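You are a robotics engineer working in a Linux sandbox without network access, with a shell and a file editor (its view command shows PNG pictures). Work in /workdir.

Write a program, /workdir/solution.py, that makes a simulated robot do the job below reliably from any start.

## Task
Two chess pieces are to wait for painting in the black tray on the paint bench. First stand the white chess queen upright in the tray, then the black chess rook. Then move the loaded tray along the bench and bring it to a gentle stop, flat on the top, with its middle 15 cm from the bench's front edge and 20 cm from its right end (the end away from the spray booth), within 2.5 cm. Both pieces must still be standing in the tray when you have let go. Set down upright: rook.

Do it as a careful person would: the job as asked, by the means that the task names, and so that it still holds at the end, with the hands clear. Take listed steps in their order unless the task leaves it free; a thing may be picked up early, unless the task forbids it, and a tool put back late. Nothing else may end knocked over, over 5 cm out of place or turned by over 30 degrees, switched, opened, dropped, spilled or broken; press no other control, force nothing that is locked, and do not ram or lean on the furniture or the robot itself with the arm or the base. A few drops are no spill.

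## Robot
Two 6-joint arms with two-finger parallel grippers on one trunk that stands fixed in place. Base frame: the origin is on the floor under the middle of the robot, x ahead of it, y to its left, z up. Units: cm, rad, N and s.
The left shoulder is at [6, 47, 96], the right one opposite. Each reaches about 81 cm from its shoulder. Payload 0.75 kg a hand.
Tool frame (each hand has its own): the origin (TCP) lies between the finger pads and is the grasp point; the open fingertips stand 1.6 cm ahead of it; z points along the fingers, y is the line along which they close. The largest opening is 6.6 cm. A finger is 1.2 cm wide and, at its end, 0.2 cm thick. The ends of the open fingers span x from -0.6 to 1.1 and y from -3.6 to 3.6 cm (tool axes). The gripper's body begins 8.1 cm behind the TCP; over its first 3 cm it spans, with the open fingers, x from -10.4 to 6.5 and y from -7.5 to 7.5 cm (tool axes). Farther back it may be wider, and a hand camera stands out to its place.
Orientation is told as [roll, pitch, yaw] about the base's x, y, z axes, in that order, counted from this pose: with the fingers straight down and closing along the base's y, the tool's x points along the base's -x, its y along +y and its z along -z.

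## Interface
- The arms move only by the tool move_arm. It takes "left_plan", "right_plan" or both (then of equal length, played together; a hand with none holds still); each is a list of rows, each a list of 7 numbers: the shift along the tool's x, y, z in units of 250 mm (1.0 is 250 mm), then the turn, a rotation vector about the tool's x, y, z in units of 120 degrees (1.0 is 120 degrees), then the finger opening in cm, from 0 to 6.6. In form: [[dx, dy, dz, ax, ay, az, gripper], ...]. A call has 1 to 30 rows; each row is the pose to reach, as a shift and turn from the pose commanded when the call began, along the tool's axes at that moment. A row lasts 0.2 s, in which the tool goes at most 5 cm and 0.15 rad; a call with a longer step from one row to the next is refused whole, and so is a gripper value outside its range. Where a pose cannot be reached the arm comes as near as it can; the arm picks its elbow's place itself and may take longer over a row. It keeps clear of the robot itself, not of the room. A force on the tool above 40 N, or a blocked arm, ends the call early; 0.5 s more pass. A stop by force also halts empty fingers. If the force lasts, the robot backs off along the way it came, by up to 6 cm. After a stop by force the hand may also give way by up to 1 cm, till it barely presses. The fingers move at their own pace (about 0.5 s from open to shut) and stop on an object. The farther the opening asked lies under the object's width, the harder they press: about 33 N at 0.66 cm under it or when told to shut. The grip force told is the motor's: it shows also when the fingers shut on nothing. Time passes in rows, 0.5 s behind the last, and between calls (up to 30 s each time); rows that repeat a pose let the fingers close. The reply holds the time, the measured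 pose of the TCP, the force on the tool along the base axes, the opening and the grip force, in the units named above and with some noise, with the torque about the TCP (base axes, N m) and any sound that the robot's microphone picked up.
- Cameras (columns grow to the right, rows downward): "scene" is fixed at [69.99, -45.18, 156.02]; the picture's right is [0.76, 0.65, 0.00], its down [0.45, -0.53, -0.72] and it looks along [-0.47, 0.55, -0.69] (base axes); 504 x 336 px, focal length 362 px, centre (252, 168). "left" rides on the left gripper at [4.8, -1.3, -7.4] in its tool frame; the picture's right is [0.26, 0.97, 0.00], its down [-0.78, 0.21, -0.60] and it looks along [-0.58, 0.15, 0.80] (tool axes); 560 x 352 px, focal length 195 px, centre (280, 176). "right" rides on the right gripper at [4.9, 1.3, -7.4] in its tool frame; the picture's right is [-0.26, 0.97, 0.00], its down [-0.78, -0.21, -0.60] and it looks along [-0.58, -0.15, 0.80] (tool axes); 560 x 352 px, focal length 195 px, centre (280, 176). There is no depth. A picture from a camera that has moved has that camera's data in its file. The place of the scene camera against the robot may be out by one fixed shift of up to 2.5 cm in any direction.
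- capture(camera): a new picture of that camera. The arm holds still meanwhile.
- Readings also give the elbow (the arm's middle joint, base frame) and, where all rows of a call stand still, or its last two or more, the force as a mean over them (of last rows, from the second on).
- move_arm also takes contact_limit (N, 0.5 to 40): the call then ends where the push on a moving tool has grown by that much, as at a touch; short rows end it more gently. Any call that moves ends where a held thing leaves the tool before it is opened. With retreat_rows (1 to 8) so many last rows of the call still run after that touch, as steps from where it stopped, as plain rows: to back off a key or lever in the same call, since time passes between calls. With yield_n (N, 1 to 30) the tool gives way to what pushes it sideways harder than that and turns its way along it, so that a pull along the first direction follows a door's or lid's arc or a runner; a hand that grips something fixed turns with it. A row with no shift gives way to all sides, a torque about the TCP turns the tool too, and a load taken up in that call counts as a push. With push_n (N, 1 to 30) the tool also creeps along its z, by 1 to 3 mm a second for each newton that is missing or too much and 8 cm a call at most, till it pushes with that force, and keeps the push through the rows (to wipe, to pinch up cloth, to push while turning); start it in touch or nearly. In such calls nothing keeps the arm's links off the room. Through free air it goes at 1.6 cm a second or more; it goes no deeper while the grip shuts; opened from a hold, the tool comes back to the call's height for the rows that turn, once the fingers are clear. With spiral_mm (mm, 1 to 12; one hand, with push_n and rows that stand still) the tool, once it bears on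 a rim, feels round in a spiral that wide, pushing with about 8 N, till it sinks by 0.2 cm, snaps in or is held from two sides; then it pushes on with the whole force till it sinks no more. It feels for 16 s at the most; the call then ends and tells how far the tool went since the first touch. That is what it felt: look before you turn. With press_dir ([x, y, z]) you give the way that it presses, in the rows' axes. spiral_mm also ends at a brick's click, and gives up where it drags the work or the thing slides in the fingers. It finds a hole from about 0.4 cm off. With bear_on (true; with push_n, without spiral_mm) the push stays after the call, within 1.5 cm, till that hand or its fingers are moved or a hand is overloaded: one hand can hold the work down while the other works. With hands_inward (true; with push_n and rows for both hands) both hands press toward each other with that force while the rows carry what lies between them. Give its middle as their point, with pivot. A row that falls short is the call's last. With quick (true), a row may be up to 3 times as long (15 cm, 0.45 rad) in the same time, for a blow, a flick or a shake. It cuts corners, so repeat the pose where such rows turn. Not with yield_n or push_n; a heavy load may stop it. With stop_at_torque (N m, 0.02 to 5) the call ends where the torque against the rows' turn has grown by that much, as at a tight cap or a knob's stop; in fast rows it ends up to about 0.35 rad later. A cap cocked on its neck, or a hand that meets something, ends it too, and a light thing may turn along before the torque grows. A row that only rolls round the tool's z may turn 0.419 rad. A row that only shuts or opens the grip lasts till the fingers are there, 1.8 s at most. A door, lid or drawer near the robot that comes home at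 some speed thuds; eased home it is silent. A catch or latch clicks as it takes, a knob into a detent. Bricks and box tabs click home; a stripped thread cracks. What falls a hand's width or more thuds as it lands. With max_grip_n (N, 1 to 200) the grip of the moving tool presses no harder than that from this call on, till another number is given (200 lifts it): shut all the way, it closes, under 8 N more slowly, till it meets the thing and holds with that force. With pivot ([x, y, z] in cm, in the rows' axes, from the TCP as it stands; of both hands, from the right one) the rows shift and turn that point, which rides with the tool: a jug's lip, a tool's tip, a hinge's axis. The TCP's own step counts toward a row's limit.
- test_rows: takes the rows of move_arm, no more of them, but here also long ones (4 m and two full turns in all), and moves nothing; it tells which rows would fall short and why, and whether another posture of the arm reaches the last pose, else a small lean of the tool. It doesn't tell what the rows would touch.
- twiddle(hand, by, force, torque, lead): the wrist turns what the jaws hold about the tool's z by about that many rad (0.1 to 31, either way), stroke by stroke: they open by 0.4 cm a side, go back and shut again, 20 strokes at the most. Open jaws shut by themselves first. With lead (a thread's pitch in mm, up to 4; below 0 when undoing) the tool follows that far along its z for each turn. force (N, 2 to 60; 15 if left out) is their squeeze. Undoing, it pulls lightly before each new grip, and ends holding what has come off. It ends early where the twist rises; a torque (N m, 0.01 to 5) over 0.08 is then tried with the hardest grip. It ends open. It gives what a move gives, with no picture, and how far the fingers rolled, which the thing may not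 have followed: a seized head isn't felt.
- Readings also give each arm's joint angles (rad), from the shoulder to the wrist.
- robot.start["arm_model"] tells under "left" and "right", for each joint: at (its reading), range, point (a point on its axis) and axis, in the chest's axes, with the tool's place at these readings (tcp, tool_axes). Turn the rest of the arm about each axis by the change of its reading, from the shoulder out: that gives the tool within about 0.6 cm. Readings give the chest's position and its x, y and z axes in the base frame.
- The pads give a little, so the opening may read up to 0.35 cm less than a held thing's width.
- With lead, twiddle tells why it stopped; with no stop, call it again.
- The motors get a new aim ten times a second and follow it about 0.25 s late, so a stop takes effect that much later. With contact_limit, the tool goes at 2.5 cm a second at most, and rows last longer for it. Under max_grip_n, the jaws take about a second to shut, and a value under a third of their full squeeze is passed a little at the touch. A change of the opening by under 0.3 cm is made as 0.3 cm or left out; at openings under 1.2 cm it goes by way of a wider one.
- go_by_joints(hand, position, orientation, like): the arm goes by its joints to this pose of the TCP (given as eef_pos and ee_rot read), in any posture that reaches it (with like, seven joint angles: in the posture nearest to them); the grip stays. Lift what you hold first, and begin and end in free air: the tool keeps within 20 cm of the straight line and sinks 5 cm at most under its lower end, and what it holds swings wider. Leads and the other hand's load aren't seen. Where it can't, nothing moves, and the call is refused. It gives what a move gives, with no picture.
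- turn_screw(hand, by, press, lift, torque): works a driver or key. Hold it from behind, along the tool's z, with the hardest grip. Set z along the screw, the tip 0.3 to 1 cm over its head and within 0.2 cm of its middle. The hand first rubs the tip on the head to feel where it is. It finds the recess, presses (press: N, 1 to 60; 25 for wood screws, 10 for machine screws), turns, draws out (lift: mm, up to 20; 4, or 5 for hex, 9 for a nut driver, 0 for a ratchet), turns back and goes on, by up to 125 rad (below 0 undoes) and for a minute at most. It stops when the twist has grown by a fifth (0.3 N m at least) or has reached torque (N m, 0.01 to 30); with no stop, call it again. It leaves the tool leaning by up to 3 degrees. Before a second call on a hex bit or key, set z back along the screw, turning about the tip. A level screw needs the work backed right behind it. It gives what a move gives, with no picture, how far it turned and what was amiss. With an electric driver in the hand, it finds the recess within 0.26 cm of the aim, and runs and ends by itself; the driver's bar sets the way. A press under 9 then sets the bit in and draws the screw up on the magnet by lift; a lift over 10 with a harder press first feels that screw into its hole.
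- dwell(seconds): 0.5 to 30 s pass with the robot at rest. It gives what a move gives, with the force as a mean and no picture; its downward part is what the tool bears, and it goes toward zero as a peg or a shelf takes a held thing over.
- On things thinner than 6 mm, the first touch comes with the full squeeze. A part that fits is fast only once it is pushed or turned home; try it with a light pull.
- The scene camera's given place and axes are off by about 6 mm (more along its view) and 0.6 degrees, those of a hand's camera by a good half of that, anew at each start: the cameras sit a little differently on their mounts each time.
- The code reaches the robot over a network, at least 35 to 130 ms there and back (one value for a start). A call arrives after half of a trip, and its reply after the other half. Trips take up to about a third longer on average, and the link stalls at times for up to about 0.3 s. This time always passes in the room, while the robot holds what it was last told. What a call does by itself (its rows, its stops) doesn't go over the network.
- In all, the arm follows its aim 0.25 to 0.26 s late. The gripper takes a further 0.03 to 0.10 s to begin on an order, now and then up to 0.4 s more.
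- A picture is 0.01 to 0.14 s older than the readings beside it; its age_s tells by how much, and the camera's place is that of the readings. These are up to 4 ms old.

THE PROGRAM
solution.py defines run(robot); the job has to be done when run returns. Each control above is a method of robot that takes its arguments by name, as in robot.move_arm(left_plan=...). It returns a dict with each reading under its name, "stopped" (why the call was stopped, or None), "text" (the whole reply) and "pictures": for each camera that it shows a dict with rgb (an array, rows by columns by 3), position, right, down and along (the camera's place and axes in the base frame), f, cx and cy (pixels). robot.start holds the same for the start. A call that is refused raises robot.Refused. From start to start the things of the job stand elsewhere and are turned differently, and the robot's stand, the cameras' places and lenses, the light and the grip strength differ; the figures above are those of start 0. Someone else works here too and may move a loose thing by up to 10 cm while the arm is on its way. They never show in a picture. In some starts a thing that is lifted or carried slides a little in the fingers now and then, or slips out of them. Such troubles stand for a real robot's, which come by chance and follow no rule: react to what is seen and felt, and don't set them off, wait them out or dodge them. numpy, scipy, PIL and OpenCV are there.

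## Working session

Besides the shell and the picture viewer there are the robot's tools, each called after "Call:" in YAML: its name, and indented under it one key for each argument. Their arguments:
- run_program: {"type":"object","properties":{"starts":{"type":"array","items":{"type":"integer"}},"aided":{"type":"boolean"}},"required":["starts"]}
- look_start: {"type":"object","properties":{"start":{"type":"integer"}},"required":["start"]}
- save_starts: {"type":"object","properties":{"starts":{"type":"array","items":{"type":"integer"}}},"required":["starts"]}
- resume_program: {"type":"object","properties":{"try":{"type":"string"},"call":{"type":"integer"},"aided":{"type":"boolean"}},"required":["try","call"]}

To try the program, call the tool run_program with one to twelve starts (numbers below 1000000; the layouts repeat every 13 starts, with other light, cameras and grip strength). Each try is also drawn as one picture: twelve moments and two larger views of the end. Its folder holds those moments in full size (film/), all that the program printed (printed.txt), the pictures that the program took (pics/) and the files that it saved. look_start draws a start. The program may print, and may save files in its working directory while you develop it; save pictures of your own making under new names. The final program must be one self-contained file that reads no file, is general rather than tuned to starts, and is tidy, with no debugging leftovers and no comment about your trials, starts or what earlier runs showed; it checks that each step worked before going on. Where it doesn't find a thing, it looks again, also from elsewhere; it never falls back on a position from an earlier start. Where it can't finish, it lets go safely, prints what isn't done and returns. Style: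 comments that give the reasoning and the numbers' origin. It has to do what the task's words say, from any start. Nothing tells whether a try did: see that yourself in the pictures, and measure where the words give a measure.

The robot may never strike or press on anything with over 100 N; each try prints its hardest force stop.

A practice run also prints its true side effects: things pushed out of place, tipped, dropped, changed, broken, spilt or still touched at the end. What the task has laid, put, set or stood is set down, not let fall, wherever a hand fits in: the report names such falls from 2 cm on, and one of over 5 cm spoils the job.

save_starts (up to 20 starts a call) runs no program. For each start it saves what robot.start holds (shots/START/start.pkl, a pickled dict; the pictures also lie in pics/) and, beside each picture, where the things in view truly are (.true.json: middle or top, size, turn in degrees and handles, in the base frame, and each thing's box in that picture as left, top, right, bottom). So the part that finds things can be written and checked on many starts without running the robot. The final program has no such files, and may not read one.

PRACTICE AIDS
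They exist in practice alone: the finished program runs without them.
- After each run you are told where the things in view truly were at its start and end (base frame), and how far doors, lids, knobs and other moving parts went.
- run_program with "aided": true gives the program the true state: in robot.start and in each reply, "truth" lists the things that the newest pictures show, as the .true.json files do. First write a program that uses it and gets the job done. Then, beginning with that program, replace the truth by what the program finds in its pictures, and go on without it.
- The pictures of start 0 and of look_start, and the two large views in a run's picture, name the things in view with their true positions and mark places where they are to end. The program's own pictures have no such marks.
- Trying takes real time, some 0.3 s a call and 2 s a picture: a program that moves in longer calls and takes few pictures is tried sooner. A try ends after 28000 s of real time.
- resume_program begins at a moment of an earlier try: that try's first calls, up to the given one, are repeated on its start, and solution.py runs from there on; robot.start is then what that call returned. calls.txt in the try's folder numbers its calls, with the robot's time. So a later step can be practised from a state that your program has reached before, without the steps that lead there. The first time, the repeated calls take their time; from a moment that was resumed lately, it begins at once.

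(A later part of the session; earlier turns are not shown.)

Call:
run_program:
  starts: [442,443,444,445,446,447,448,449,450,451,452,453]

```text
start 442: the program ran to its end; ended at 216 s after 95 calls; force stops 0; side effects: none; picture: runs/037_start442/film.png
truly, at the start (base frame, cm): printed queen middle [25.6, 10.1, 92.9], turned -157.0 degrees; vat top [45.9, 12.9, 90.4], turned 90.0 degrees; printed rook middle [42.1, -10.7, 92.3], turned 168.0 degrees; resin vat middle [45.9, 12.9, 91.5], turned 90.0 degrees; paint bench front top top [38.5, 12.5, 90.0], turned -90.0 degrees; printed mount middle [40.5, -19.5, 91.0], turned 90.0 degrees; sponge middle [57.0, -10.0, 91.6]; paint bench second drawer middle [45.0, 7.3, 76.8], slid to 0.0 (shut 0.0, open 36.0)
truly, at the end (base frame, cm): printed queen middle [40.4, -7.8, 93.3], turned -142.0 degrees; vat top [39.8, -4.9, 90.4], turned 90.0 degrees; printed rook middle [40.2, -2.1, 92.7], turned -176.0 degrees; resin vat middle [39.8, -4.9, 91.5], turned 90.0 degrees; paint bench front top top [38.5, 12.5, 90.0], turned -90.0 degrees; printed mount middle [40.5, -19.5, 91.0], turned 90.0 degrees; spray booth power switch middle [54.9, 57.0, 120.9], turned to -11.0 degrees (shut -11.0, open 11.0)
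truly, parts that move: paint bench second drawer slides from 0 (shut) to 360 (open) mm: 0 at the start, 0 to 0 on the way, 0 at the end; spray booth power switch turns from -11 (shut) to 11 (open) degrees: -11 at the start, -11 to -11 on the way, -11 at the end; spray cleaner trigger turns from 0 (shut) to 20 (open) degrees: -0 at the start, -0 to -0 on the way, -0 at the end
Done.

start 443: the program ran to its end; ended at 279 s after 119 calls; force stops 0; side effects: none; picture: runs/037_start443/film.png
truly, at the start (base frame, cm): printed queen middle [53.9, 1.7, 92.9], turned 86.0 degrees; vat top [48.9, 18.6, 90.4], turned 90.0 degrees; printed rook middle [49.7, -12.8, 92.3], turned 139.0 degrees; resin vat middle [48.9, 18.6, 91.5], turned 90.0 degrees; paint bench front top top [43.5, 12.5, 90.0], turned -90.0 degrees; printed mount middle [55.0, -19.5, 91.0], turned 90.0 degrees; sponge middle [62.0, -10.0, 91.6]; paint bench second drawer middle [50.0, 7.3, 76.8], slid to 0.0 (shut 0.0, open 36.0)
truly, at the end (base frame, cm): printed queen middle [45.0, -7.8, 93.3], turned 101.0 degrees; vat top [44.9, -5.1, 90.4], turned 89.0 degrees; printed rook middle [45.3, -1.8, 92.7], turned 158.0 degrees; resin vat middle [44.9, -5.1, 91.5], turned 89.0 degrees; paint bench front top top [43.5, 12.5, 90.0], turned -90.0 degrees; printed mount middle [55.0, -19.5, 91.0], turned 90.0 degrees; spray booth power switch middle [59.9, 57.0, 120.9], turned to -11.0 degrees (shut -11.0, open 11.0)
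truly, parts that move: paint bench second drawer slides from 0 (shut) to 360 (open) mm: 0 at the start, 0 to 0 on the way, 0 at the end; spray booth power switch turns from -11 (shut) to 11 (open) degrees: -11 at the start, -11 to -11 on the way, -11 at the end; spray cleaner trigger turns from 0 (shut) to 20 (open) degrees: -0 at the start, -0 to -0 on the way, -0 at the end
Done.

start 444: the program ran to its end; ended at 229 s after 97 calls; force stops 0; side effects: none; picture: runs/037_start444/film.png
truly, at the start (base frame, cm): printed queen middle [33.5, -6.6, 92.9], turned -172.0 degrees; vat top [34.5, 23.3, 90.4], turned 90.0 degrees; printed rook middle [36.8, -13.1, 92.3], turned -138.0 degrees; resin vat middle [34.5, 23.3, 91.5], turned 90.0 degrees; paint bench front top top [38.5, 7.5, 90.0], turned -90.0 degrees; printed mount middle [48.3, -24.5, 91.0], turned 90.0 degrees; sponge middle [57.0, -15.0, 91.6]; paint bench second drawer middle [45.0, 2.3, 76.8], slid to 0.0 (shut 0.0, open 36.0)
truly, at the end (base frame, cm): printed queen middle [38.7, -12.0, 93.3], turned -164.0 degrees; vat top [39.0, -9.7, 90.4], turned 87.0 degrees; printed rook middle [39.0, -6.4, 92.7], turned -142.0 degrees; resin vat middle [39.0, -9.7, 91.5], turned 87.0 degrees; paint bench front top top [38.5, 7.5, 90.0], turned -90.0 degrees; printed mount middle [48.3, -24.5, 91.0], turned 90.0 degrees; sponge middle [57.0, -15.0, 91.6]
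truly, parts that move: paint bench second drawer slides from 0 (shut) to 360 (open) mm: 0 at the start, 0 to 0 on the way, 0 at the end; spray cleaner trigger turns from 0 (shut) to 20 (open) degrees: -0 at the start, -0 to -0 on the way, -0 at the end; paint bench first drawer slides from 0 (shut) to 360 (open) mm: 0 at the start, 0 to 0 on the way, 0 at the end
Done.

start 445: the program ran to its end; ended at 271 s after 122 calls; force stops 0; side effects: none; picture: runs/037_start445/film.png
truly, at the start (base frame, cm): printed queen middle [41.1, -1.9, 92.9], turned -42.0 degrees; vat top [48.2, 10.3, 90.4], turned 90.0 degrees; printed rook middle [41.6, -8.3, 92.3], turned -168.0 degrees; resin vat middle [48.2, 10.3, 91.5], turned 90.0 degrees; paint bench front top top [43.5, 12.5, 90.0], turned -90.0 degrees; printed mount middle [55.0, -19.5, 91.0], turned 90.0 degrees; sponge middle [62.0, -10.0, 91.6]; paint bench second drawer middle [50.0, 7.3, 76.8], slid to 0.0 (shut 0.0, open 36.0)
truly, at the end (base frame, cm): printed queen middle [45.0, -7.5, 93.3], turned -13.0 degrees; vat top [44.8, -4.9, 90.4], turned 89.0 degrees; printed rook middle [45.2, -2.1, 92.7], turned 177.0 degrees; resin vat middle [44.8, -4.9, 91.5], turned 89.0 degrees; paint bench front top top [43.5, 12.5, 90.0], turned -90.0 degrees; printed mount middle [55.0, -19.5, 91.0], turned 90.0 degrees
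truly, parts that move: paint bench second drawer slides from 0 (shut) to 360 (open) mm: 0 at the start, 0 to 0 on the way, 0 at the end; spray booth power switch turns from -11 (shut) to 11 (open) degrees: -11 at the start, -11 to -11 on the way, -11 at the end; spray cleaner trigger turns from 0 (shut) to 20 (open) degrees: -0 at the start, -0 to -0 on the way, -0 at the end
Setback: the queen is not where it was.
Done.

start 446: the program ran to its end; ended at 329 s after 147 calls; force stops 0; side effects: none; picture: runs/037_start446/film.png
truly, at the start (base frame, cm): printed queen middle [50.4, -11.2, 92.9], turned 128.0 degrees; vat top [49.6, 12.4, 90.4], turned 90.0 degrees; printed rook middle [63.0, -6.3, 92.3], turned 163.0 degrees; resin vat middle [49.6, 12.4, 91.5], turned 90.0 degrees; paint bench front top top [48.5, 7.5, 90.0], turned -90.0 degrees
truly, at the end (base frame, cm): printed queen middle [49.0, -11.8, 93.3], turned 123.0 degrees; vat top [49.1, -9.5, 90.4], turned 86.0 degrees; printed rook middle [49.5, -6.5, 92.7], turned 161.0 degrees; resin vat middle [49.1, -9.5, 91.5], turned 86.0 degrees; paint bench front top top [48.5, 7.5, 90.0], turned -90.0 degrees; printed mount middle [60.2, -24.5, 91.0], turned 90.0 degrees
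truly, parts that move: paint bench second drawer slides from 0 (shut) to 360 (open) mm: 0 at the start, 0 to 0 on the way, 0 at the end; spray cleaner trigger turns from 0 (shut) to 20 (open) degrees: -0 at the start, -0 to -0 on the way, -0 at the end
Done.

start 447: the program ran to its end; ended at 213 s after 92 calls; force stops 0; side effects: none; picture: runs/037_start447/film.png
truly, at the start (base frame, cm): printed queen middle [48.4, 9.4, 92.9], turned -46.0 degrees; vat top [38.4, 18.6, 90.4], turned 90.0 degrees; printed rook middle [41.8, 1.8, 92.3], turned 151.0 degrees; resin vat middle [38.4, 18.6, 91.5], turned 90.0 degrees; paint bench front top top [38.5, 17.5, 90.0], turned -90.0 degrees; printed mount middle [52.4, -14.5, 91.0], turned 90.0 degrees; sponge middle [57.0, -5.0, 91.6]; paint bench second drawer middle [45.0, 12.3, 76.8], slid to 0.0 (shut 0.0, open 36.0)
truly, at the end (base frame, cm): printed queen middle [39.2, -2.7, 93.3], turned -53.0 degrees; vat top [39.2, 0.0, 90.4], turned 87.0 degrees; printed rook middle [39.3, 3.1, 92.7], turned 133.0 degrees; resin vat middle [39.2, 0.0, 91.5], turned 87.0 degrees; paint bench front top top [38.5, 17.5, 90.0], turned -90.0 degrees; printed mount middle [52.4, -14.5, 91.0], turned 90.0 degrees
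truly, parts that move: paint bench second drawer slides from 0 (shut) to 360 (open) mm: 0 at the start, 0 to 0 on the way, 0 at the end; spray cleaner trigger turns from 0 (shut) to 20 (open) degrees: -0 at the start, -0 to -0 on the way, -0 at the end
Done.

start 448: the program ran to its end; ended at 220 s after 92 calls; force stops 0; side effects: none; picture: runs/037_start448/film.png
truly, at the start (base frame, cm): printed queen middle [46.5, 1.0, 92.9], turned -115.0 degrees; vat top [35.9, 32.6, 90.4], turned 90.0 degrees; printed rook middle [41.6, 0.7, 92.3], turned 82.0 degrees; resin vat middle [35.9, 32.6, 91.5], turned 90.0 degrees; paint bench front top top [38.5, 17.5, 90.0], turned -90.0 degrees; printed mount middle [50.5, -14.5, 91.0], turned 90.0 degrees; sponge middle [57.0, -5.0, 91.6]; spray booth power switch middle [54.9, 62.0, 120.9], turned to -11.0 degrees (shut -11.0, open 11.0); spray cleaner trigger middle [72.0, 46.1, 108.0], turned to -0.0 degrees (shut 0.0, open 20.0); spray cleaner middle [72.0, 43.0, 101.2], turned -90.0 degrees; art brush middle [77.0, 19.5, 102.6], turned -172.0 degrees
truly, at the end (base frame, cm): printed queen middle [39.0, -2.5, 93.3], turned -133.0 degrees; vat top [39.2, -0.3, 90.4], turned 88.0 degrees; printed rook middle [39.4, 3.0, 92.7], turned 98.0 degrees; resin vat middle [39.2, -0.3, 91.5], turned 88.0 degrees; paint bench front top top [38.5, 17.5, 90.0], turned -90.0 degrees; printed mount middle [50.5, -14.5, 91.0], turned 90.0 degrees; spray booth power switch middle [54.9, 62.0, 120.9], turned to -11.0 degrees (shut -11.0, open 11.0)
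truly, parts that move: spray booth power switch turns from -11 (shut) to 11 (open) degrees: -11 at the start, -11 to -11 on the way, -11 at the end; spray cleaner trigger turns from 0 (shut) to 20 (open) degrees: -0 at the start, -0 to -0 on the way, -0 at the end; paint bench second drawer slides from 0 (shut) to 360 (open) mm: 0 at the start, 0 to 0 on the way, 0 at the end
Done.

start 449: the program ran to its end; ended at 322 s after 143 calls; force stops 0; side effects: none; picture: runs/037_start449/film.png
truly, at the start (base frame, cm): printed queen middle [51.1, 6.6, 92.9], turned 75.0 degrees; vat top [39.9, 34.1, 90.4], turned 90.0 degrees; printed rook middle [43.7, -16.0, 92.3], turned 48.0 degrees; resin vat middle [39.9, 34.1, 91.5], turned 90.0 degrees; paint bench front top top [38.5, 17.5, 90.0], turned -90.0 degrees; printed mount middle [50.3, -14.5, 91.0], turned 90.0 degrees; sponge middle [57.0, -5.0, 91.6]; paint bench second drawer middle [45.0, 12.3, 76.8], slid to 0.0 (shut 0.0, open 36.0)
truly, at the end (base frame, cm): printed queen middle [38.8, -1.6, 93.3], turned 84.0 degrees; vat top [38.8, 0.6, 90.4], turned 87.0 degrees; printed rook middle [39.1, 3.8, 92.7], turned 52.0 degrees; resin vat middle [38.8, 0.6, 91.5], turned 87.0 degrees; paint bench front top top [38.5, 17.5, 90.0], turned -90.0 degrees; printed mount middle [50.3, -14.5, 91.0], turned 90.0 degrees
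truly, parts that move: paint bench second drawer slides from 0 (shut) to 360 (open) mm: 0 at the start, 0 to 0 on the way, 0 at the end; spray cleaner trigger turns from 0 (shut) to 20 (open) degrees: -0 at the start, -0 to -0 on the way, -0 at the end
Setback: the rook is not where it was.
Done.

start 450: the program ran to its end; ended at 214 s after 92 calls; force stops 0; side effects: none; picture: runs/037_start450/film.png
truly, at the start (base frame, cm): printed queen middle [37.2, -3.0, 92.9], turned 117.0 degrees; vat top [55.4, 13.9, 90.4], turned 90.0 degrees; printed rook middle [35.9, 1.8, 92.3], turned 132.0 degrees; resin vat middle [55.4, 13.9, 91.5], turned 90.0 degrees; paint bench front top top [48.5, 12.5, 90.0], turned -90.0 degrees; printed mount middle [48.7, -19.5, 91.0], turned 90.0 degrees; paint bench second drawer middle [55.0, 7.3, 76.8], slid to 0.0 (shut 0.0, open 36.0); sponge middle [67.0, -10.0, 91.6]
truly, at the end (base frame, cm): printed queen middle [50.5, -7.8, 93.3], turned 143.0 degrees; vat top [50.0, -4.9, 90.4], turned 89.0 degrees; printed rook middle [50.4, -2.1, 92.7], turned 147.0 degrees; resin vat middle [50.0, -4.9, 91.5], turned 89.0 degrees; paint bench front top top [48.5, 12.5, 90.0], turned -90.0 degrees; printed mount middle [48.7, -19.5, 91.0], turned 90.0 degrees
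truly, parts that move: paint bench second drawer slides from 0 (shut) to 360 (open) mm: 0 at the start, 0 to 0 on the way, 0 at the end; spray cleaner trigger turns from 0 (shut) to 20 (open) degrees: -0 at the start, -0 to -0 on the way, -0 at the end
Done.

start 451: the program ran to its end; ended at 222 s after 97 calls; force stops 0; side effects: none; picture: runs/037_start451/film.png
truly, at the start (base frame, cm): printed queen middle [42.6, -2.3, 92.9], turned -33.0 degrees; vat top [35.2, 17.2, 90.4], turned 90.0 degrees; printed rook middle [36.5, -6.7, 92.3], turned -69.0 degrees; resin vat middle [35.2, 17.2, 91.5], turned 90.0 degrees; paint bench front top top [38.5, 12.5, 90.0], turned -90.0 degrees; printed mount middle [48.3, -19.5, 91.0], turned 90.0 degrees; sponge middle [57.0, -10.0, 91.6]
truly, at the end (base frame, cm): printed queen middle [39.1, -7.5, 93.3], turned -19.0 degrees; vat top [39.4, -5.5, 90.4], turned 90.0 degrees; printed rook middle [36.8, -4.4, 92.7], turned -76.0 degrees; resin vat middle [39.4, -5.5, 91.5], turned 90.0 degrees; paint bench front top top [38.5, 12.5, 90.0], turned -90.0 degrees; printed mount middle [48.3, -19.5, 91.0], turned 90.0 degrees
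truly, parts that move: paint bench second drawer slides from 0 (shut) to 360 (open) mm: 0 at the start, 0 to 0 on the way, 0 at the end; spray cleaner trigger turns from 0 (shut) to 20 (open) degrees: -0 at the start, -0 to -0 on the way, -0 at the end
Done.

start 452: the program ran to its end; ended at 218 s after 94 calls; force stops 0; side effects: none; picture: runs/037_start452/film.png
truly, at the start (base frame, cm): printed queen middle [45.2, -3.1, 92.9], turned 69.0 degrees; vat top [50.8, 16.5, 90.4], turned 90.0 degrees; printed rook middle [52.6, 3.6, 92.3], turned -6.0 degrees; resin vat middle [50.8, 16.5, 91.5], turned 90.0 degrees; paint bench front top top [38.5, 12.5, 90.0], turned -90.0 degrees; paint bench second drawer middle [45.0, 7.3, 76.8], slid to 0.0 (shut 0.0, open 36.0); sponge middle [57.0, -10.0, 91.6]
truly, at the end (base frame, cm): printed queen middle [40.5, -8.1, 93.3], turned 67.0 degrees; vat top [40.1, -5.3, 90.4], turned 88.0 degrees; printed rook middle [40.8, -2.4, 92.7], turned -33.0 degrees; resin vat middle [40.1, -5.3, 91.5], turned 88.0 degrees; paint bench front top top [38.5, 12.5, 90.0], turned -90.0 degrees; printed mount middle [52.0, -19.5, 91.0], turned 90.0 degrees
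truly, parts that move: paint bench second drawer slides from 0 (shut) to 360 (open) mm: 0 at the start, 0 to 0 on the way, 0 at the end; spray cleaner trigger turns from 0 (shut) to 20 (open) degrees: -0 at the start, -0 to -0 on the way, -0 at the end
Done.

start 453: the program ran to its end; ended at 223 s after 95 calls; force stops 0; side effects: none; picture: runs/037_start453/film.png
truly, at the start (base frame, cm): printed queen middle [40.1, -2.9, 92.9], turned -21.0 degrees; vat top [57.1, 13.7, 90.4], turned 90.0 degrees; printed rook middle [45.7, -5.7, 92.3], turned 76.0 degrees; resin vat middle [57.1, 13.7, 91.5], turned 90.0 degrees; paint bench front top top [43.5, 12.5, 90.0], turned -90.0 degrees; printed mount middle [56.1, -19.5, 91.0], turned 90.0 degrees; sponge middle [62.0, -10.0, 91.6]; paint bench second drawer middle [50.0, 7.3, 76.8], slid to 0.0 (shut 0.0, open 36.0)
truly, at the end (base frame, cm): printed queen middle [45.8, -7.5, 93.3], turned 14.0 degrees; vat top [44.8, -4.8, 90.4], turned 92.0 degrees; printed rook middle [45.7, -1.8, 92.7], turned 100.0 degrees; resin vat middle [44.8, -4.8, 91.5], turned 92.0 degrees; paint bench front top top [43.5, 12.5, 90.0], turned -90.0 degrees; printed mount middle [56.1, -19.5, 91.0], turned 90.0 degrees
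truly, parts that move: paint bench second drawer slides from 0 (shut) to 360 (open) mm: 0 at the start, 0 to 0 on the way, 0 at the end; spray cleaner trigger turns from 0 (shut) to 20 (open) degrees: -0 at the start, -0 to -0 on the way, -0 at the end
Done.
```

Call:
run_program:
  starts: [454,455,456,457,458,459,460,461,462,463,464,465]

```text
start 454: the program ran to its end; ended at 275 s after 121 calls; force stops 0; side effects: none; picture: runs/038_start454/film.png
truly, at the start (base frame, cm): printed queen middle [57.7, 13.5, 92.9], turned 116.0 degrees; vat top [41.2, 20.6, 90.4], turned 90.0 degrees; printed rook middle [46.5, -15.7, 92.3], turned 3.0 degrees; resin vat middle [41.2, 20.6, 91.5], turned 90.0 degrees; paint bench front top top [43.5, 17.5, 90.0], turned -90.0 degrees; printed mount middle [56.1, -14.5, 91.0], turned 90.0 degrees; paint bench second drawer middle [50.0, 12.3, 76.8], slid to 0.0 (shut 0.0, open 36.0); sponge middle [62.0, -5.0, 91.6]
truly, at the end (base frame, cm): printed queen middle [44.1, -3.0, 93.3], turned 96.0 degrees; vat top [44.6, -0.4, 90.4], turned 89.0 degrees; printed rook middle [44.5, 2.2, 92.7], turned 28.0 degrees; resin vat middle [44.6, -0.4, 91.5], turned 89.0 degrees; paint bench front top top [43.5, 17.5, 90.0], turned -90.0 degrees; printed mount middle [56.1, -14.5, 91.0], turned 90.0 degrees
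truly, parts that move: paint bench second drawer slides from 0 (shut) to 360 (open) mm: 0 at the start, 0 to 0 on the way, 0 at the end; spray cleaner trigger turns from 0 (shut) to 20 (open) degrees: -0 at the start, -0 to -0 on the way, -0 at the end; spray booth power switch turns from -11 (shut) to 11 (open) degrees: -11 at the start, -11 to -11 on the way, -11 at the end
Done.

start 455: the program ran to its end; ended at 217 s after 94 calls; force stops 0; side effects: none; picture: runs/038_start455/film.png
truly, at the start (base frame, cm): printed queen middle [25.6, 10.1, 92.9], turned -157.0 degrees; vat top [45.9, 12.9, 90.4], turned 90.0 degrees; printed rook middle [42.1, -10.7, 92.3], turned 168.0 degrees; resin vat middle [45.9, 12.9, 91.5], turned 90.0 degrees; paint bench front top top [38.5, 12.5, 90.0], turned -90.0 degrees; printed mount middle [40.5, -19.5, 91.0], turned 90.0 degrees; sponge middle [57.0, -10.0, 91.6]; paint bench second drawer middle [45.0, 7.3, 76.8], slid to 0.0 (shut 0.0, open 36.0)
truly, at the end (base frame, cm): printed queen middle [40.7, -7.5, 93.3], turned -140.0 degrees; vat top [40.0, -4.6, 90.4], turned 91.0 degrees; printed rook middle [40.4, -1.7, 92.7], turned -177.0 degrees; resin vat middle [40.0, -4.6, 91.5], turned 91.0 degrees; paint bench front top top [38.5, 12.5, 90.0], turned -90.0 degrees; printed mount middle [40.5, -19.5, 91.0], turned 90.0 degrees; spray booth power switch middle [54.9, 57.0, 120.9], turned to -11.0 degrees (shut -11.0, open 11.0)
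truly, parts that move: paint bench second drawer slides from 0 (shut) to 360 (open) mm: 0 at the start, 0 to 0 on the way, 0 at the end; spray booth power switch turns from -11 (shut) to 11 (open) degrees: -11 at the start, -11 to -11 on the way, -11 at the end; spray cleaner trigger turns from 0 (shut) to 20 (open) degrees: -0 at the start, -0 to -0 on the way, -0 at the end
Done.

start 456: the program ran to its end; ended at 276 s after 121 calls; force stops 0; side effects: none; picture: runs/038_start456/film.png
truly, at the start (base frame, cm): printed queen middle [53.9, 1.7, 92.9], turned 86.0 degrees; vat top [48.9, 18.6, 90.4], turned 90.0 degrees; printed rook middle [49.7, -12.8, 92.3], turned 139.0 degrees; resin vat middle [48.9, 18.6, 91.5], turned 90.0 degrees; paint bench front top top [43.5, 12.5, 90.0], turned -90.0 degrees; printed mount middle [55.0, -19.5, 91.0], turned 90.0 degrees; sponge middle [62.0, -10.0, 91.6]; paint bench second drawer middle [50.0, 7.3, 76.8], slid to 0.0 (shut 0.0, open 36.0)
truly, at the end (base frame, cm): printed queen middle [44.4, -7.5, 93.3], turned 100.0 degrees; vat top [44.4, -4.9, 90.4], turned 88.0 degrees; printed rook middle [44.7, -2.0, 92.7], turned 152.0 degrees; resin vat middle [44.4, -4.9, 91.5], turned 88.0 degrees; paint bench front top top [43.5, 12.5, 90.0], turned -90.0 degrees; printed mount middle [55.0, -19.5, 91.0], turned 90.0 degrees
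truly, parts that move: paint bench second drawer slides from 0 (shut) to 360 (open) mm: 0 at the start, 0 to 0 on the way, 0 at the end; spray cleaner trigger turns from 0 (shut) to 20 (open) degrees: -0 at the start, -0 to -0 on the way, -0 at the end
Done.

start 457: the program ran to its end; ended at 232 s after 99 calls; force stops 0; side effects: none; picture: runs/038_start457/film.png
truly, at the start (base frame, cm): printed queen middle [33.5, -6.6, 92.9], turned -172.0 degrees; vat top [34.5, 23.3, 90.4], turned 90.0 degrees; printed rook middle [36.8, -13.1, 92.3], turned -138.0 degrees; resin vat middle [34.5, 23.3, 91.5], turned 90.0 degrees; paint bench front top top [38.5, 7.5, 90.0], turned -90.0 degrees; printed mount middle [48.3, -24.5, 91.0], turned 90.0 degrees; sponge middle [57.0, -15.0, 91.6]; paint bench second drawer middle [45.0, 2.3, 76.8], slid to 0.0 (shut 0.0, open 36.0)
truly, at the end (base frame, cm): printed queen middle [38.8, -12.2, 93.3], turned -167.0 degrees; vat top [39.5, -9.9, 90.4], turned 87.0 degrees; printed rook middle [39.5, -6.9, 92.7], turned -144.0 degrees; resin vat middle [39.5, -9.9, 91.5], turned 87.0 degrees; paint bench front top top [38.5, 7.5, 90.0], turned -90.0 degrees; printed mount middle [48.3, -24.5, 91.0], turned 90.0 degrees; spray booth power switch middle [54.9, 52.0, 120.9], turned to -11.0 degrees (shut -11.0, open 11.0); sponge middle [57.0, -15.0, 91.6]
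truly, parts that move: paint bench second drawer slides from 0 (shut) to 360 (open) mm: 0 at the start, 0 to 0 on the way, 0 at the end; spray booth power switch turns from -11 (shut) to 11 (open) degrees: -11 at the start, -11 to -11 on the way, -11 at the end; spray cleaner trigger turns from 0 (shut) to 20 (open) degrees: -0 at the start, -0 to -0 on the way, -0 at the end; paint bench first drawer slides from 0 (shut) to 360 (open) mm: 0 at the start, 0 to 0 on the way, 0 at the end
Done.

start 458: the program ran to its end; ended at 218 s after 97 calls; force stops 0; side effects: none; picture: runs/038_start458/film.png
truly, at the start (base frame, cm): printed queen middle [41.1, -1.9, 92.9], turned -42.0 degrees; vat top [48.2, 10.3, 90.4], turned 90.0 degrees; printed rook middle [41.6, -8.3, 92.3], turned -168.0 degrees; resin vat middle [48.2, 10.3, 91.5], turned 90.0 degrees; paint bench front top top [43.5, 12.5, 90.0], turned -90.0 degrees; printed mount middle [55.0, -19.5, 91.0], turned 90.0 degrees; sponge middle [62.0, -10.0, 91.6]; paint bench second drawer middle [50.0, 7.3, 76.8], slid to 0.0 (shut 0.0, open 36.0)
truly, at the end (base frame, cm): printed queen middle [44.9, -7.2, 93.3], turned -44.0 degrees; vat top [44.5, -4.6, 90.4], turned 89.0 degrees; printed rook middle [45.0, -1.8, 92.7], turned -168.0 degrees; resin vat middle [44.5, -4.6, 91.5], turned 89.0 degrees; paint bench front top top [43.5, 12.5, 90.0], turned -90.0 degrees; printed mount middle [55.0, -19.5, 91.0], turned 90.0 degrees
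truly, parts that move: paint bench second drawer slides from 0 (shut) to 360 (open) mm: 0 at the start, 0 to 0 on the way, 0 at the end; spray cleaner trigger turns from 0 (shut) to 20 (open) degrees: -0 at the start, -0 to -0 on the way, -0 at the end
Done.

start 459: the program ran to its end; ended at 417 s after 183 calls; force stops 0; side effects: none; picture: runs/038_start459/film.png
truly, at the start (base frame, cm): printed queen middle [50.4, -11.2, 92.9], turned 128.0 degrees; vat top [49.6, 12.4, 90.4], turned 90.0 degrees; printed rook middle [63.0, -6.3, 92.3], turned 163.0 degrees; resin vat middle [49.6, 12.4, 91.5], turned 90.0 degrees; paint bench front top top [48.5, 7.5, 90.0], turned -90.0 degrees
truly, at the end (base frame, cm): printed queen middle [48.9, -11.7, 93.3], turned 137.0 degrees; vat top [48.9, -9.1, 90.4], turned 85.0 degrees; printed rook middle [49.1, -6.1, 92.7], turned 173.0 degrees; resin vat middle [48.9, -9.1, 91.5], turned 85.0 degrees; paint bench front top top [48.5, 7.5, 90.0], turned -90.0 degrees; printed mount middle [60.2, -24.5, 91.0], turned 90.0 degrees
truly, parts that move: paint bench second drawer slides from 0 (shut) to 360 (open) mm: 0 at the start, 0 to 0 on the way, 0 at the end; spray booth power switch turns from -11 (shut) to 11 (open) degrees: -11 at the start, -11 to -11 on the way, -11 at the end; spray cleaner trigger turns from 0 (shut) to 20 (open) degrees: -0 at the start, -0 to -0 on the way, -0 at the end
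Setback: the tray is not where it was.
Done.

start 460: the program ran to its end; ended at 333 s after 143 calls; force stops 0; side effects: none; picture: runs/038_start460/film.png
truly, at the start (base frame, cm): printed queen middle [48.4, 9.4, 92.9], turned -46.0 degrees; vat top [38.4, 18.6, 90.4], turned 90.0 degrees; printed rook middle [41.8, 1.8, 92.3], turned 151.0 degrees; resin vat middle [38.4, 18.6, 91.5], turned 90.0 degrees; paint bench front top top [38.5, 17.5, 90.0], turned -90.0 degrees; printed mount middle [52.4, -14.5, 91.0], turned 90.0 degrees; sponge middle [57.0, -5.0, 91.6]; paint bench second drawer middle [45.0, 12.3, 76.8], slid to 0.0 (shut 0.0, open 36.0)
truly, at the end (base frame, cm): printed queen middle [39.4, -2.7, 93.3], turned -49.0 degrees; vat top [39.4, 0.1, 90.4], turned 88.0 degrees; printed rook middle [39.7, 3.1, 92.7], turned 150.0 degrees; resin vat middle [39.4, 0.1, 91.5], turned 88.0 degrees; paint bench front top top [38.5, 17.5, 90.0], turned -90.0 degrees; printed mount middle [52.4, -14.5, 91.0], turned 90.0 degrees
truly, parts that move: paint bench second drawer slides from 0 (shut) to 360 (open) mm: 0 at the start, 0 to 0 on the way, 0 at the end; spray cleaner trigger turns from 0 (shut) to 20 (open) degrees: -0 at the start, -0 to -0 on the way, -0 at the end
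Setback: the rook is not where it was.
Setback: the left arm was stopped: stopped in row 6 (left hand): the held thing left the tool; the commanded pose is now the measured one.
Done.

start 461: the program ran to its end; ended at 223 s after 95 calls; force stops 0; side effects: none; picture: runs/038_start461/film.png
truly, at the start (base frame, cm): printed queen middle [46.5, 1.0, 92.9], turned -115.0 degrees; vat top [35.9, 32.6, 90.4], turned 90.0 degrees; printed rook middle [41.6, 0.7, 92.3], turned 82.0 degrees; resin vat middle [35.9, 32.6, 91.5], turned 90.0 degrees; paint bench front top top [38.5, 17.5, 90.0], turned -90.0 degrees; printed mount middle [50.5, -14.5, 91.0], turned 90.0 degrees; sponge middle [57.0, -5.0, 91.6]; spray cleaner trigger middle [72.0, 46.1, 108.0], turned to -0.0 degrees (shut 0.0, open 20.0); spray cleaner middle [72.0, 43.0, 101.2], turned -90.0 degrees
truly, at the end (base frame, cm): printed queen middle [38.8, -1.8, 93.3], turned -135.0 degrees; vat top [39.4, 0.3, 90.4], turned 88.0 degrees; printed rook middle [39.5, 3.5, 92.7], turned 83.0 degrees; resin vat middle [39.4, 0.3, 91.5], turned 88.0 degrees; paint bench front top top [38.5, 17.5, 90.0], turned -90.0 degrees; printed mount middle [50.5, -14.5, 91.0], turned 90.0 degrees
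truly, parts that move: spray cleaner trigger turns from 0 (shut) to 20 (open) degrees: -0 at the start, -0 to -0 on the way, -0 at the end; paint bench second drawer slides from 0 (shut) to 360 (open) mm: 0 at the start, 0 to 0 on the way, 0 at the end
Done.

start 462: the program ran to its end; ended at 325 s after 139 calls; force stops 0; side effects: none; picture: runs/038_start462/film.png
truly, at the start (base frame, cm): printed queen middle [51.1, 6.6, 92.9], turned 75.0 degrees; vat top [39.9, 34.1, 90.4], turned 90.0 degrees; printed rook middle [43.7, -16.0, 92.3], turned 48.0 degrees; resin vat middle [39.9, 34.1, 91.5], turned 90.0 degrees; paint bench front top top [38.5, 17.5, 90.0], turned -90.0 degrees; printed mount middle [50.3, -14.5, 91.0], turned 90.0 degrees; sponge middle [57.0, -5.0, 91.6]; paint bench second drawer middle [45.0, 12.3, 76.8], slid to 0.0 (shut 0.0, open 36.0)
truly, at the end (base frame, cm): printed queen middle [39.4, -1.5, 93.3], turned 80.0 degrees; vat top [39.8, 0.3, 90.4], turned 87.0 degrees; printed rook middle [40.1, 3.6, 92.7], turned 60.0 degrees; resin vat middle [39.8, 0.3, 91.5], turned 87.0 degrees; paint bench front top top [38.5, 17.5, 90.0], turned -90.0 degrees; printed mount middle [50.3, -14.5, 91.0], turned 90.0 degrees; spray booth power switch middle [54.9, 62.0, 120.9], turned to -11.0 degrees (shut -11.0, open 11.0)
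truly, parts that move: paint bench second drawer slides from 0 (shut) to 360 (open) mm: 0 at the start, 0 to 0 on the way, 0 at the end; spray booth power switch turns from -11 (shut) to 11 (open) degrees: -11 at the start, -11 to -11 on the way, -11 at the end; spray cleaner trigger turns from 0 (shut) to 20 (open) degrees: -0 at the start, -0 to -0 on the way, -0 at the end
Done.

start 463: the program ran to its end; ended at 210 s after 89 calls; force stops 0; side effects: none; picture: runs/038_start463/film.png
truly, at the start (base frame, cm): printed queen middle [37.2, -3.0, 92.9], turned 116.0 degrees; vat top [55.4, 13.9, 90.4], turned 90.0 degrees; printed rook middle [35.9, 1.8, 92.3], turned 131.0 degrees; resin vat middle [55.4, 13.9, 91.5], turned 90.0 degrees; paint bench front top top [48.5, 12.5, 90.0], turned -90.0 degrees; printed mount middle [48.7, -19.5, 91.0], turned 90.0 degrees; sponge middle [67.0, -10.0, 91.6]; paint bench second drawer middle [55.0, 7.3, 76.8], slid to 0.0 (shut 0.0, open 36.0)
truly, at the end (base frame, cm): printed queen middle [50.6, -7.5, 93.3], turned 149.0 degrees; vat top [49.9, -4.9, 90.4], turned 91.0 degrees; printed rook middle [50.0, -2.1, 92.7], turned 152.0 degrees; resin vat middle [49.9, -4.9, 91.5], turned 91.0 degrees; paint bench front top top [48.5, 12.5, 90.0], turned -90.0 degrees; printed mount middle [48.7, -19.5, 91.0], turned 90.0 degrees
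truly, parts that move: paint bench second drawer slides from 0 (shut) to 360 (open) mm: 0 at the start, 0 to 0 on the way, 0 at the end; spray cleaner trigger turns from 0 (shut) to 20 (open) degrees: -0 at the start, -0 to -0 on the way, -0 at the end
Done.

start 464: the program ran to its end; ended at 230 s after 96 calls; force stops 0; side effects: none; picture: runs/038_start464/film.png
truly, at the start (base frame, cm): printed queen middle [42.6, -2.3, 92.9], turned -33.0 degrees; vat top [35.2, 17.2, 90.4], turned 90.0 degrees; printed rook middle [36.5, -6.7, 92.3], turned -69.0 degrees; resin vat middle [35.2, 17.2, 91.5], turned 90.0 degrees; paint bench front top top [38.5, 12.5, 90.0], turned -90.0 degrees; printed mount middle [48.3, -19.5, 91.0], turned 90.0 degrees; sponge middle [57.0, -10.0, 91.6]; paint bench second drawer middle [45.0, 7.3, 76.8], slid to 0.0 (shut 0.0, open 36.0)
truly, at the end (base frame, cm): printed queen middle [39.4, -7.9, 93.3], turned -19.0 degrees; vat top [39.4, -5.6, 90.4], turned 89.0 degrees; printed rook middle [39.5, -2.8, 92.7], turned -71.0 degrees; resin vat middle [39.4, -5.6, 91.5], turned 89.0 degrees; paint bench front top top [38.5, 12.5, 90.0], turned -90.0 degrees; printed mount middle [48.3, -19.5, 91.0], turned 90.0 degrees
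truly, parts that move: paint bench second drawer slides from 0 (shut) to 360 (open) mm: 0 at the start, 0 to 0 on the way, 0 at the end; spray cleaner trigger turns from 0 (shut) to 20 (open) degrees: -0 at the start, -0 to -0 on the way, -0 at the end
Done.

start 465: the program ran to its end; ended at 269 s after 118 calls; force stops 0; side effects: none; picture: runs/038_start465/film.png
truly, at the start (base frame, cm): printed queen middle [45.2, -3.1, 92.9], turned 69.0 degrees; vat top [50.8, 16.5, 90.4], turned 90.0 degrees; printed rook middle [52.6, 3.6, 92.3], turned -6.0 degrees; resin vat middle [50.8, 16.5, 91.5], turned 90.0 degrees; paint bench front top top [38.5, 12.5, 90.0], turned -90.0 degrees; printed mount middle [52.0, -19.5, 91.0], turned 90.0 degrees; sponge middle [57.0, -10.0, 91.6]; paint bench second drawer middle [45.0, 7.3, 76.8], slid to 0.0 (shut 0.0, open 36.0)
truly, at the end (base frame, cm): printed queen middle [40.3, -7.4, 93.3], turned 67.0 degrees; vat top [40.2, -4.9, 90.4], turned 89.0 degrees; printed rook middle [40.9, -2.5, 92.7], turned -8.0 degrees; resin vat middle [40.2, -4.9, 91.5], turned 89.0 degrees; paint bench front top top [38.5, 12.5, 90.0], turned -90.0 degrees; printed mount middle [52.0, -19.5, 91.0], turned 90.0 degrees
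truly, parts that move: paint bench second drawer slides from 0 (shut) to 360 (open) mm: 0 at the start, 0 to 0 on the way, 0 at the end; spray cleaner trigger turns from 0 (shut) to 20 (open) degrees: -0 at the start, -0 to -0 on the way, -0 at the end
Setback: the rook is not where it was.
Done.
```

View /workdir/runs/038_start460/film.png

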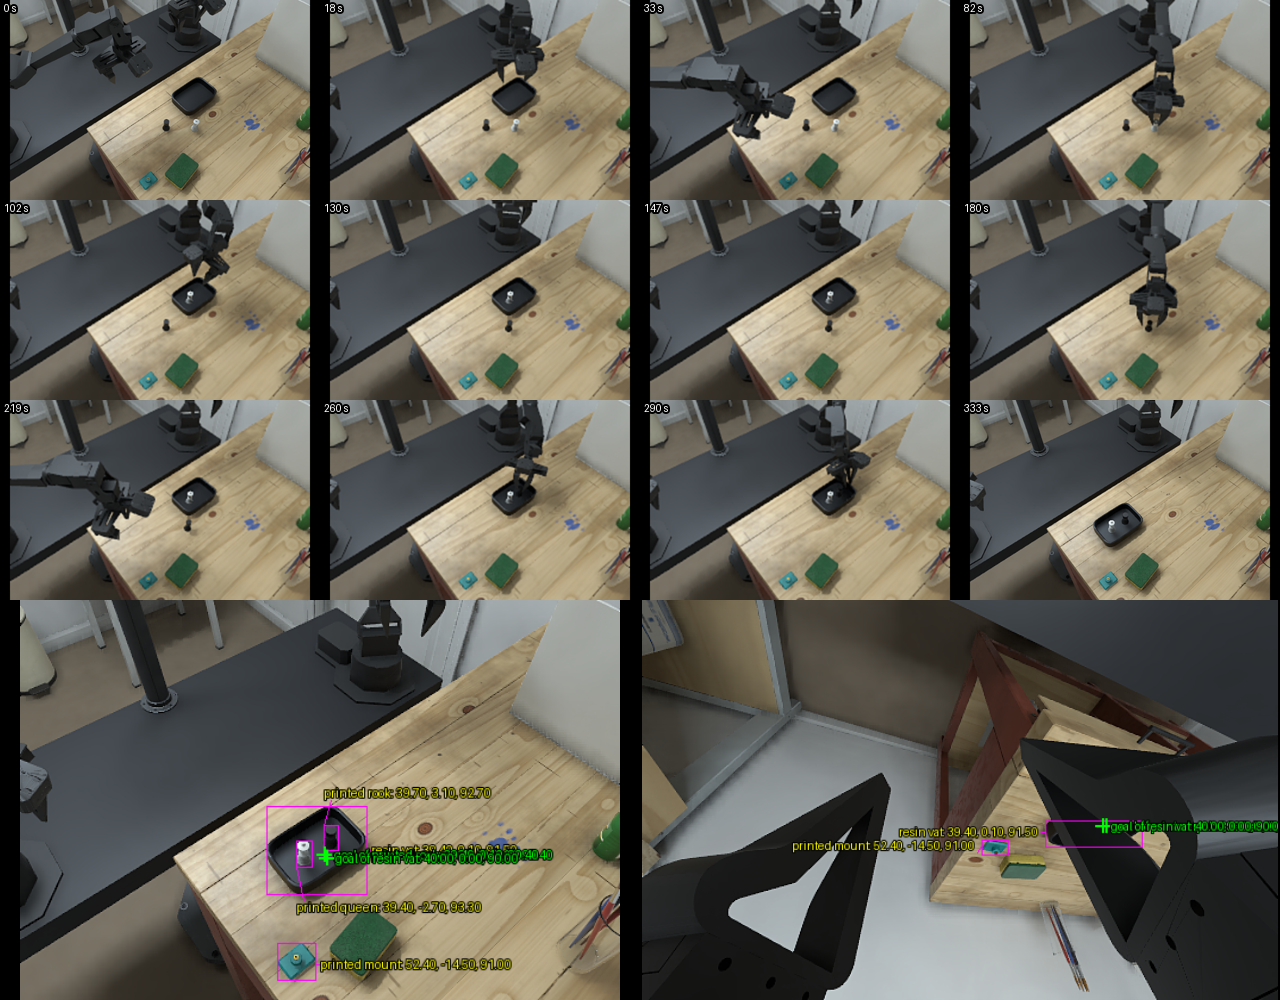

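View /workdir/runs/038_start459/film.png

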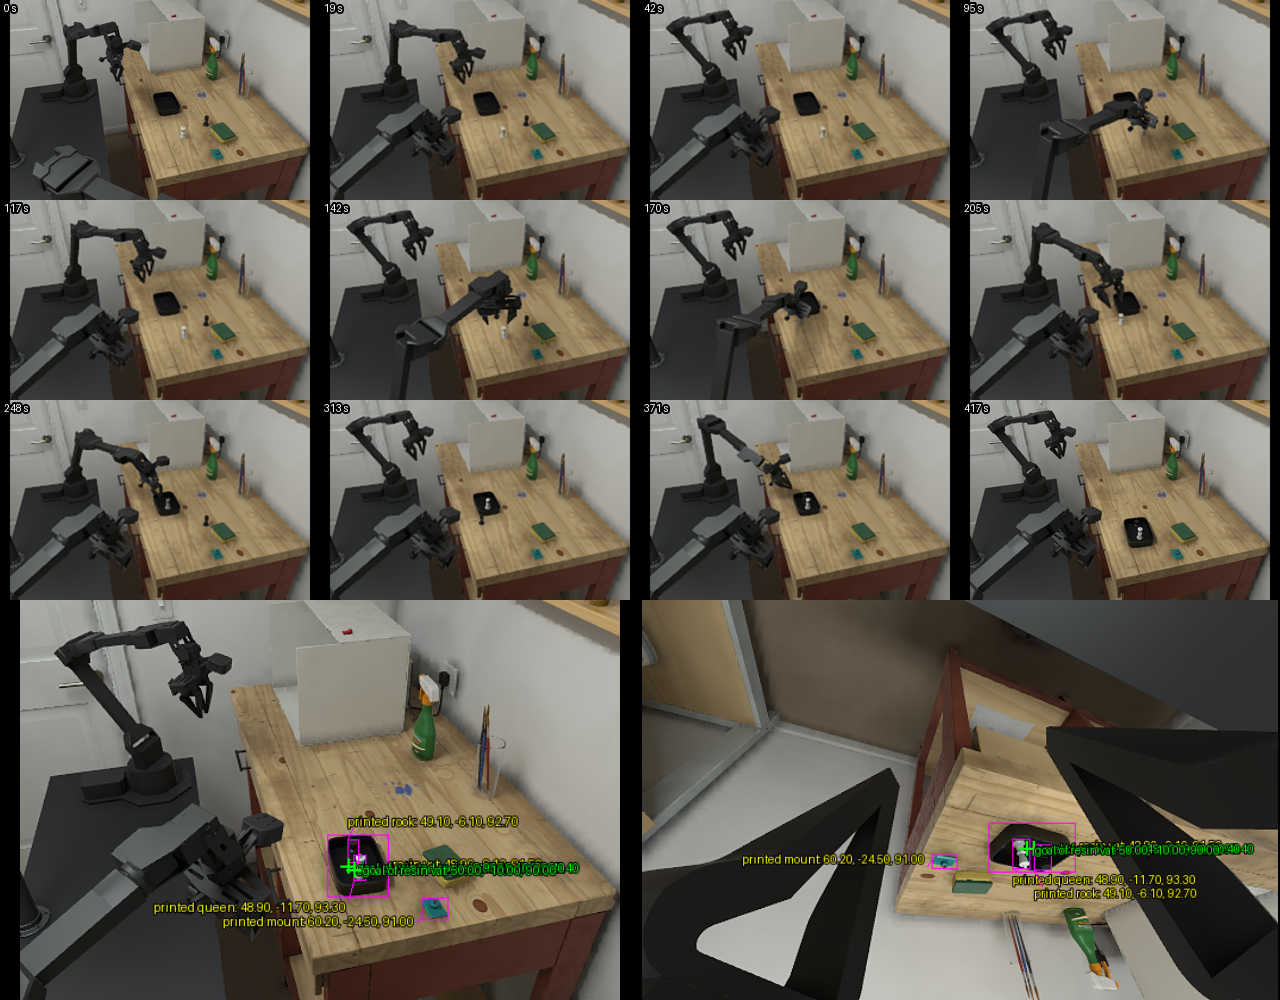

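```bash
cd /workdir; md5sum solution.py runs/038_start465/solution.py runs/037_start442/solution.py; grep -l "not where it was" runs/03[78]_*/printed.txt; grep -l "left the tool" runs/03[78]_*/printed.txt; ls runs/038_start460/pics | grep png | tr '\n' ' '
```

```text
b76a51ebd93f36ae7572cbc4734f6015  solution.py
b76a51ebd93f36ae7572cbc4734f6015  runs/038_start465/solution.py
b76a51ebd93f36ae7572cbc4734f6015  runs/037_start442/solution.py
runs/037_start445/printed.txt
runs/037_start449/printed.txt
runs/038_start459/printed.txt
runs/038_start460/printed.txt
runs/038_start465/printed.txt
runs/038_start460/printed.txt
000_left.png 000_right.png 000_scene.png 010_left.png 012_left.png 015_left.png 017_left.png 021_right.png 023_right.png 026_right.png 028_right.png 034_left.png 036_left.png 041_left.png 049_left.png 053_left.png 056_left.png 058_left.png 062_left.png 066_left.png 068_left.png 071_left.png 073_left.png 077_right.png 079_right.png 082_right.png 084_right.png 089_left.png 093_left.png 101_left.png 103_left.png 105_left.png 108_left.png 111_right.png 113_right.png 116_right.png 118_right.png 123_left.png 125_left.png 131_left.png 139_left.png 142_left.png 145_left.png 147_left.png 150_left.png 159_left.png 165_left.png 167_left.png 169_left.png 
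```

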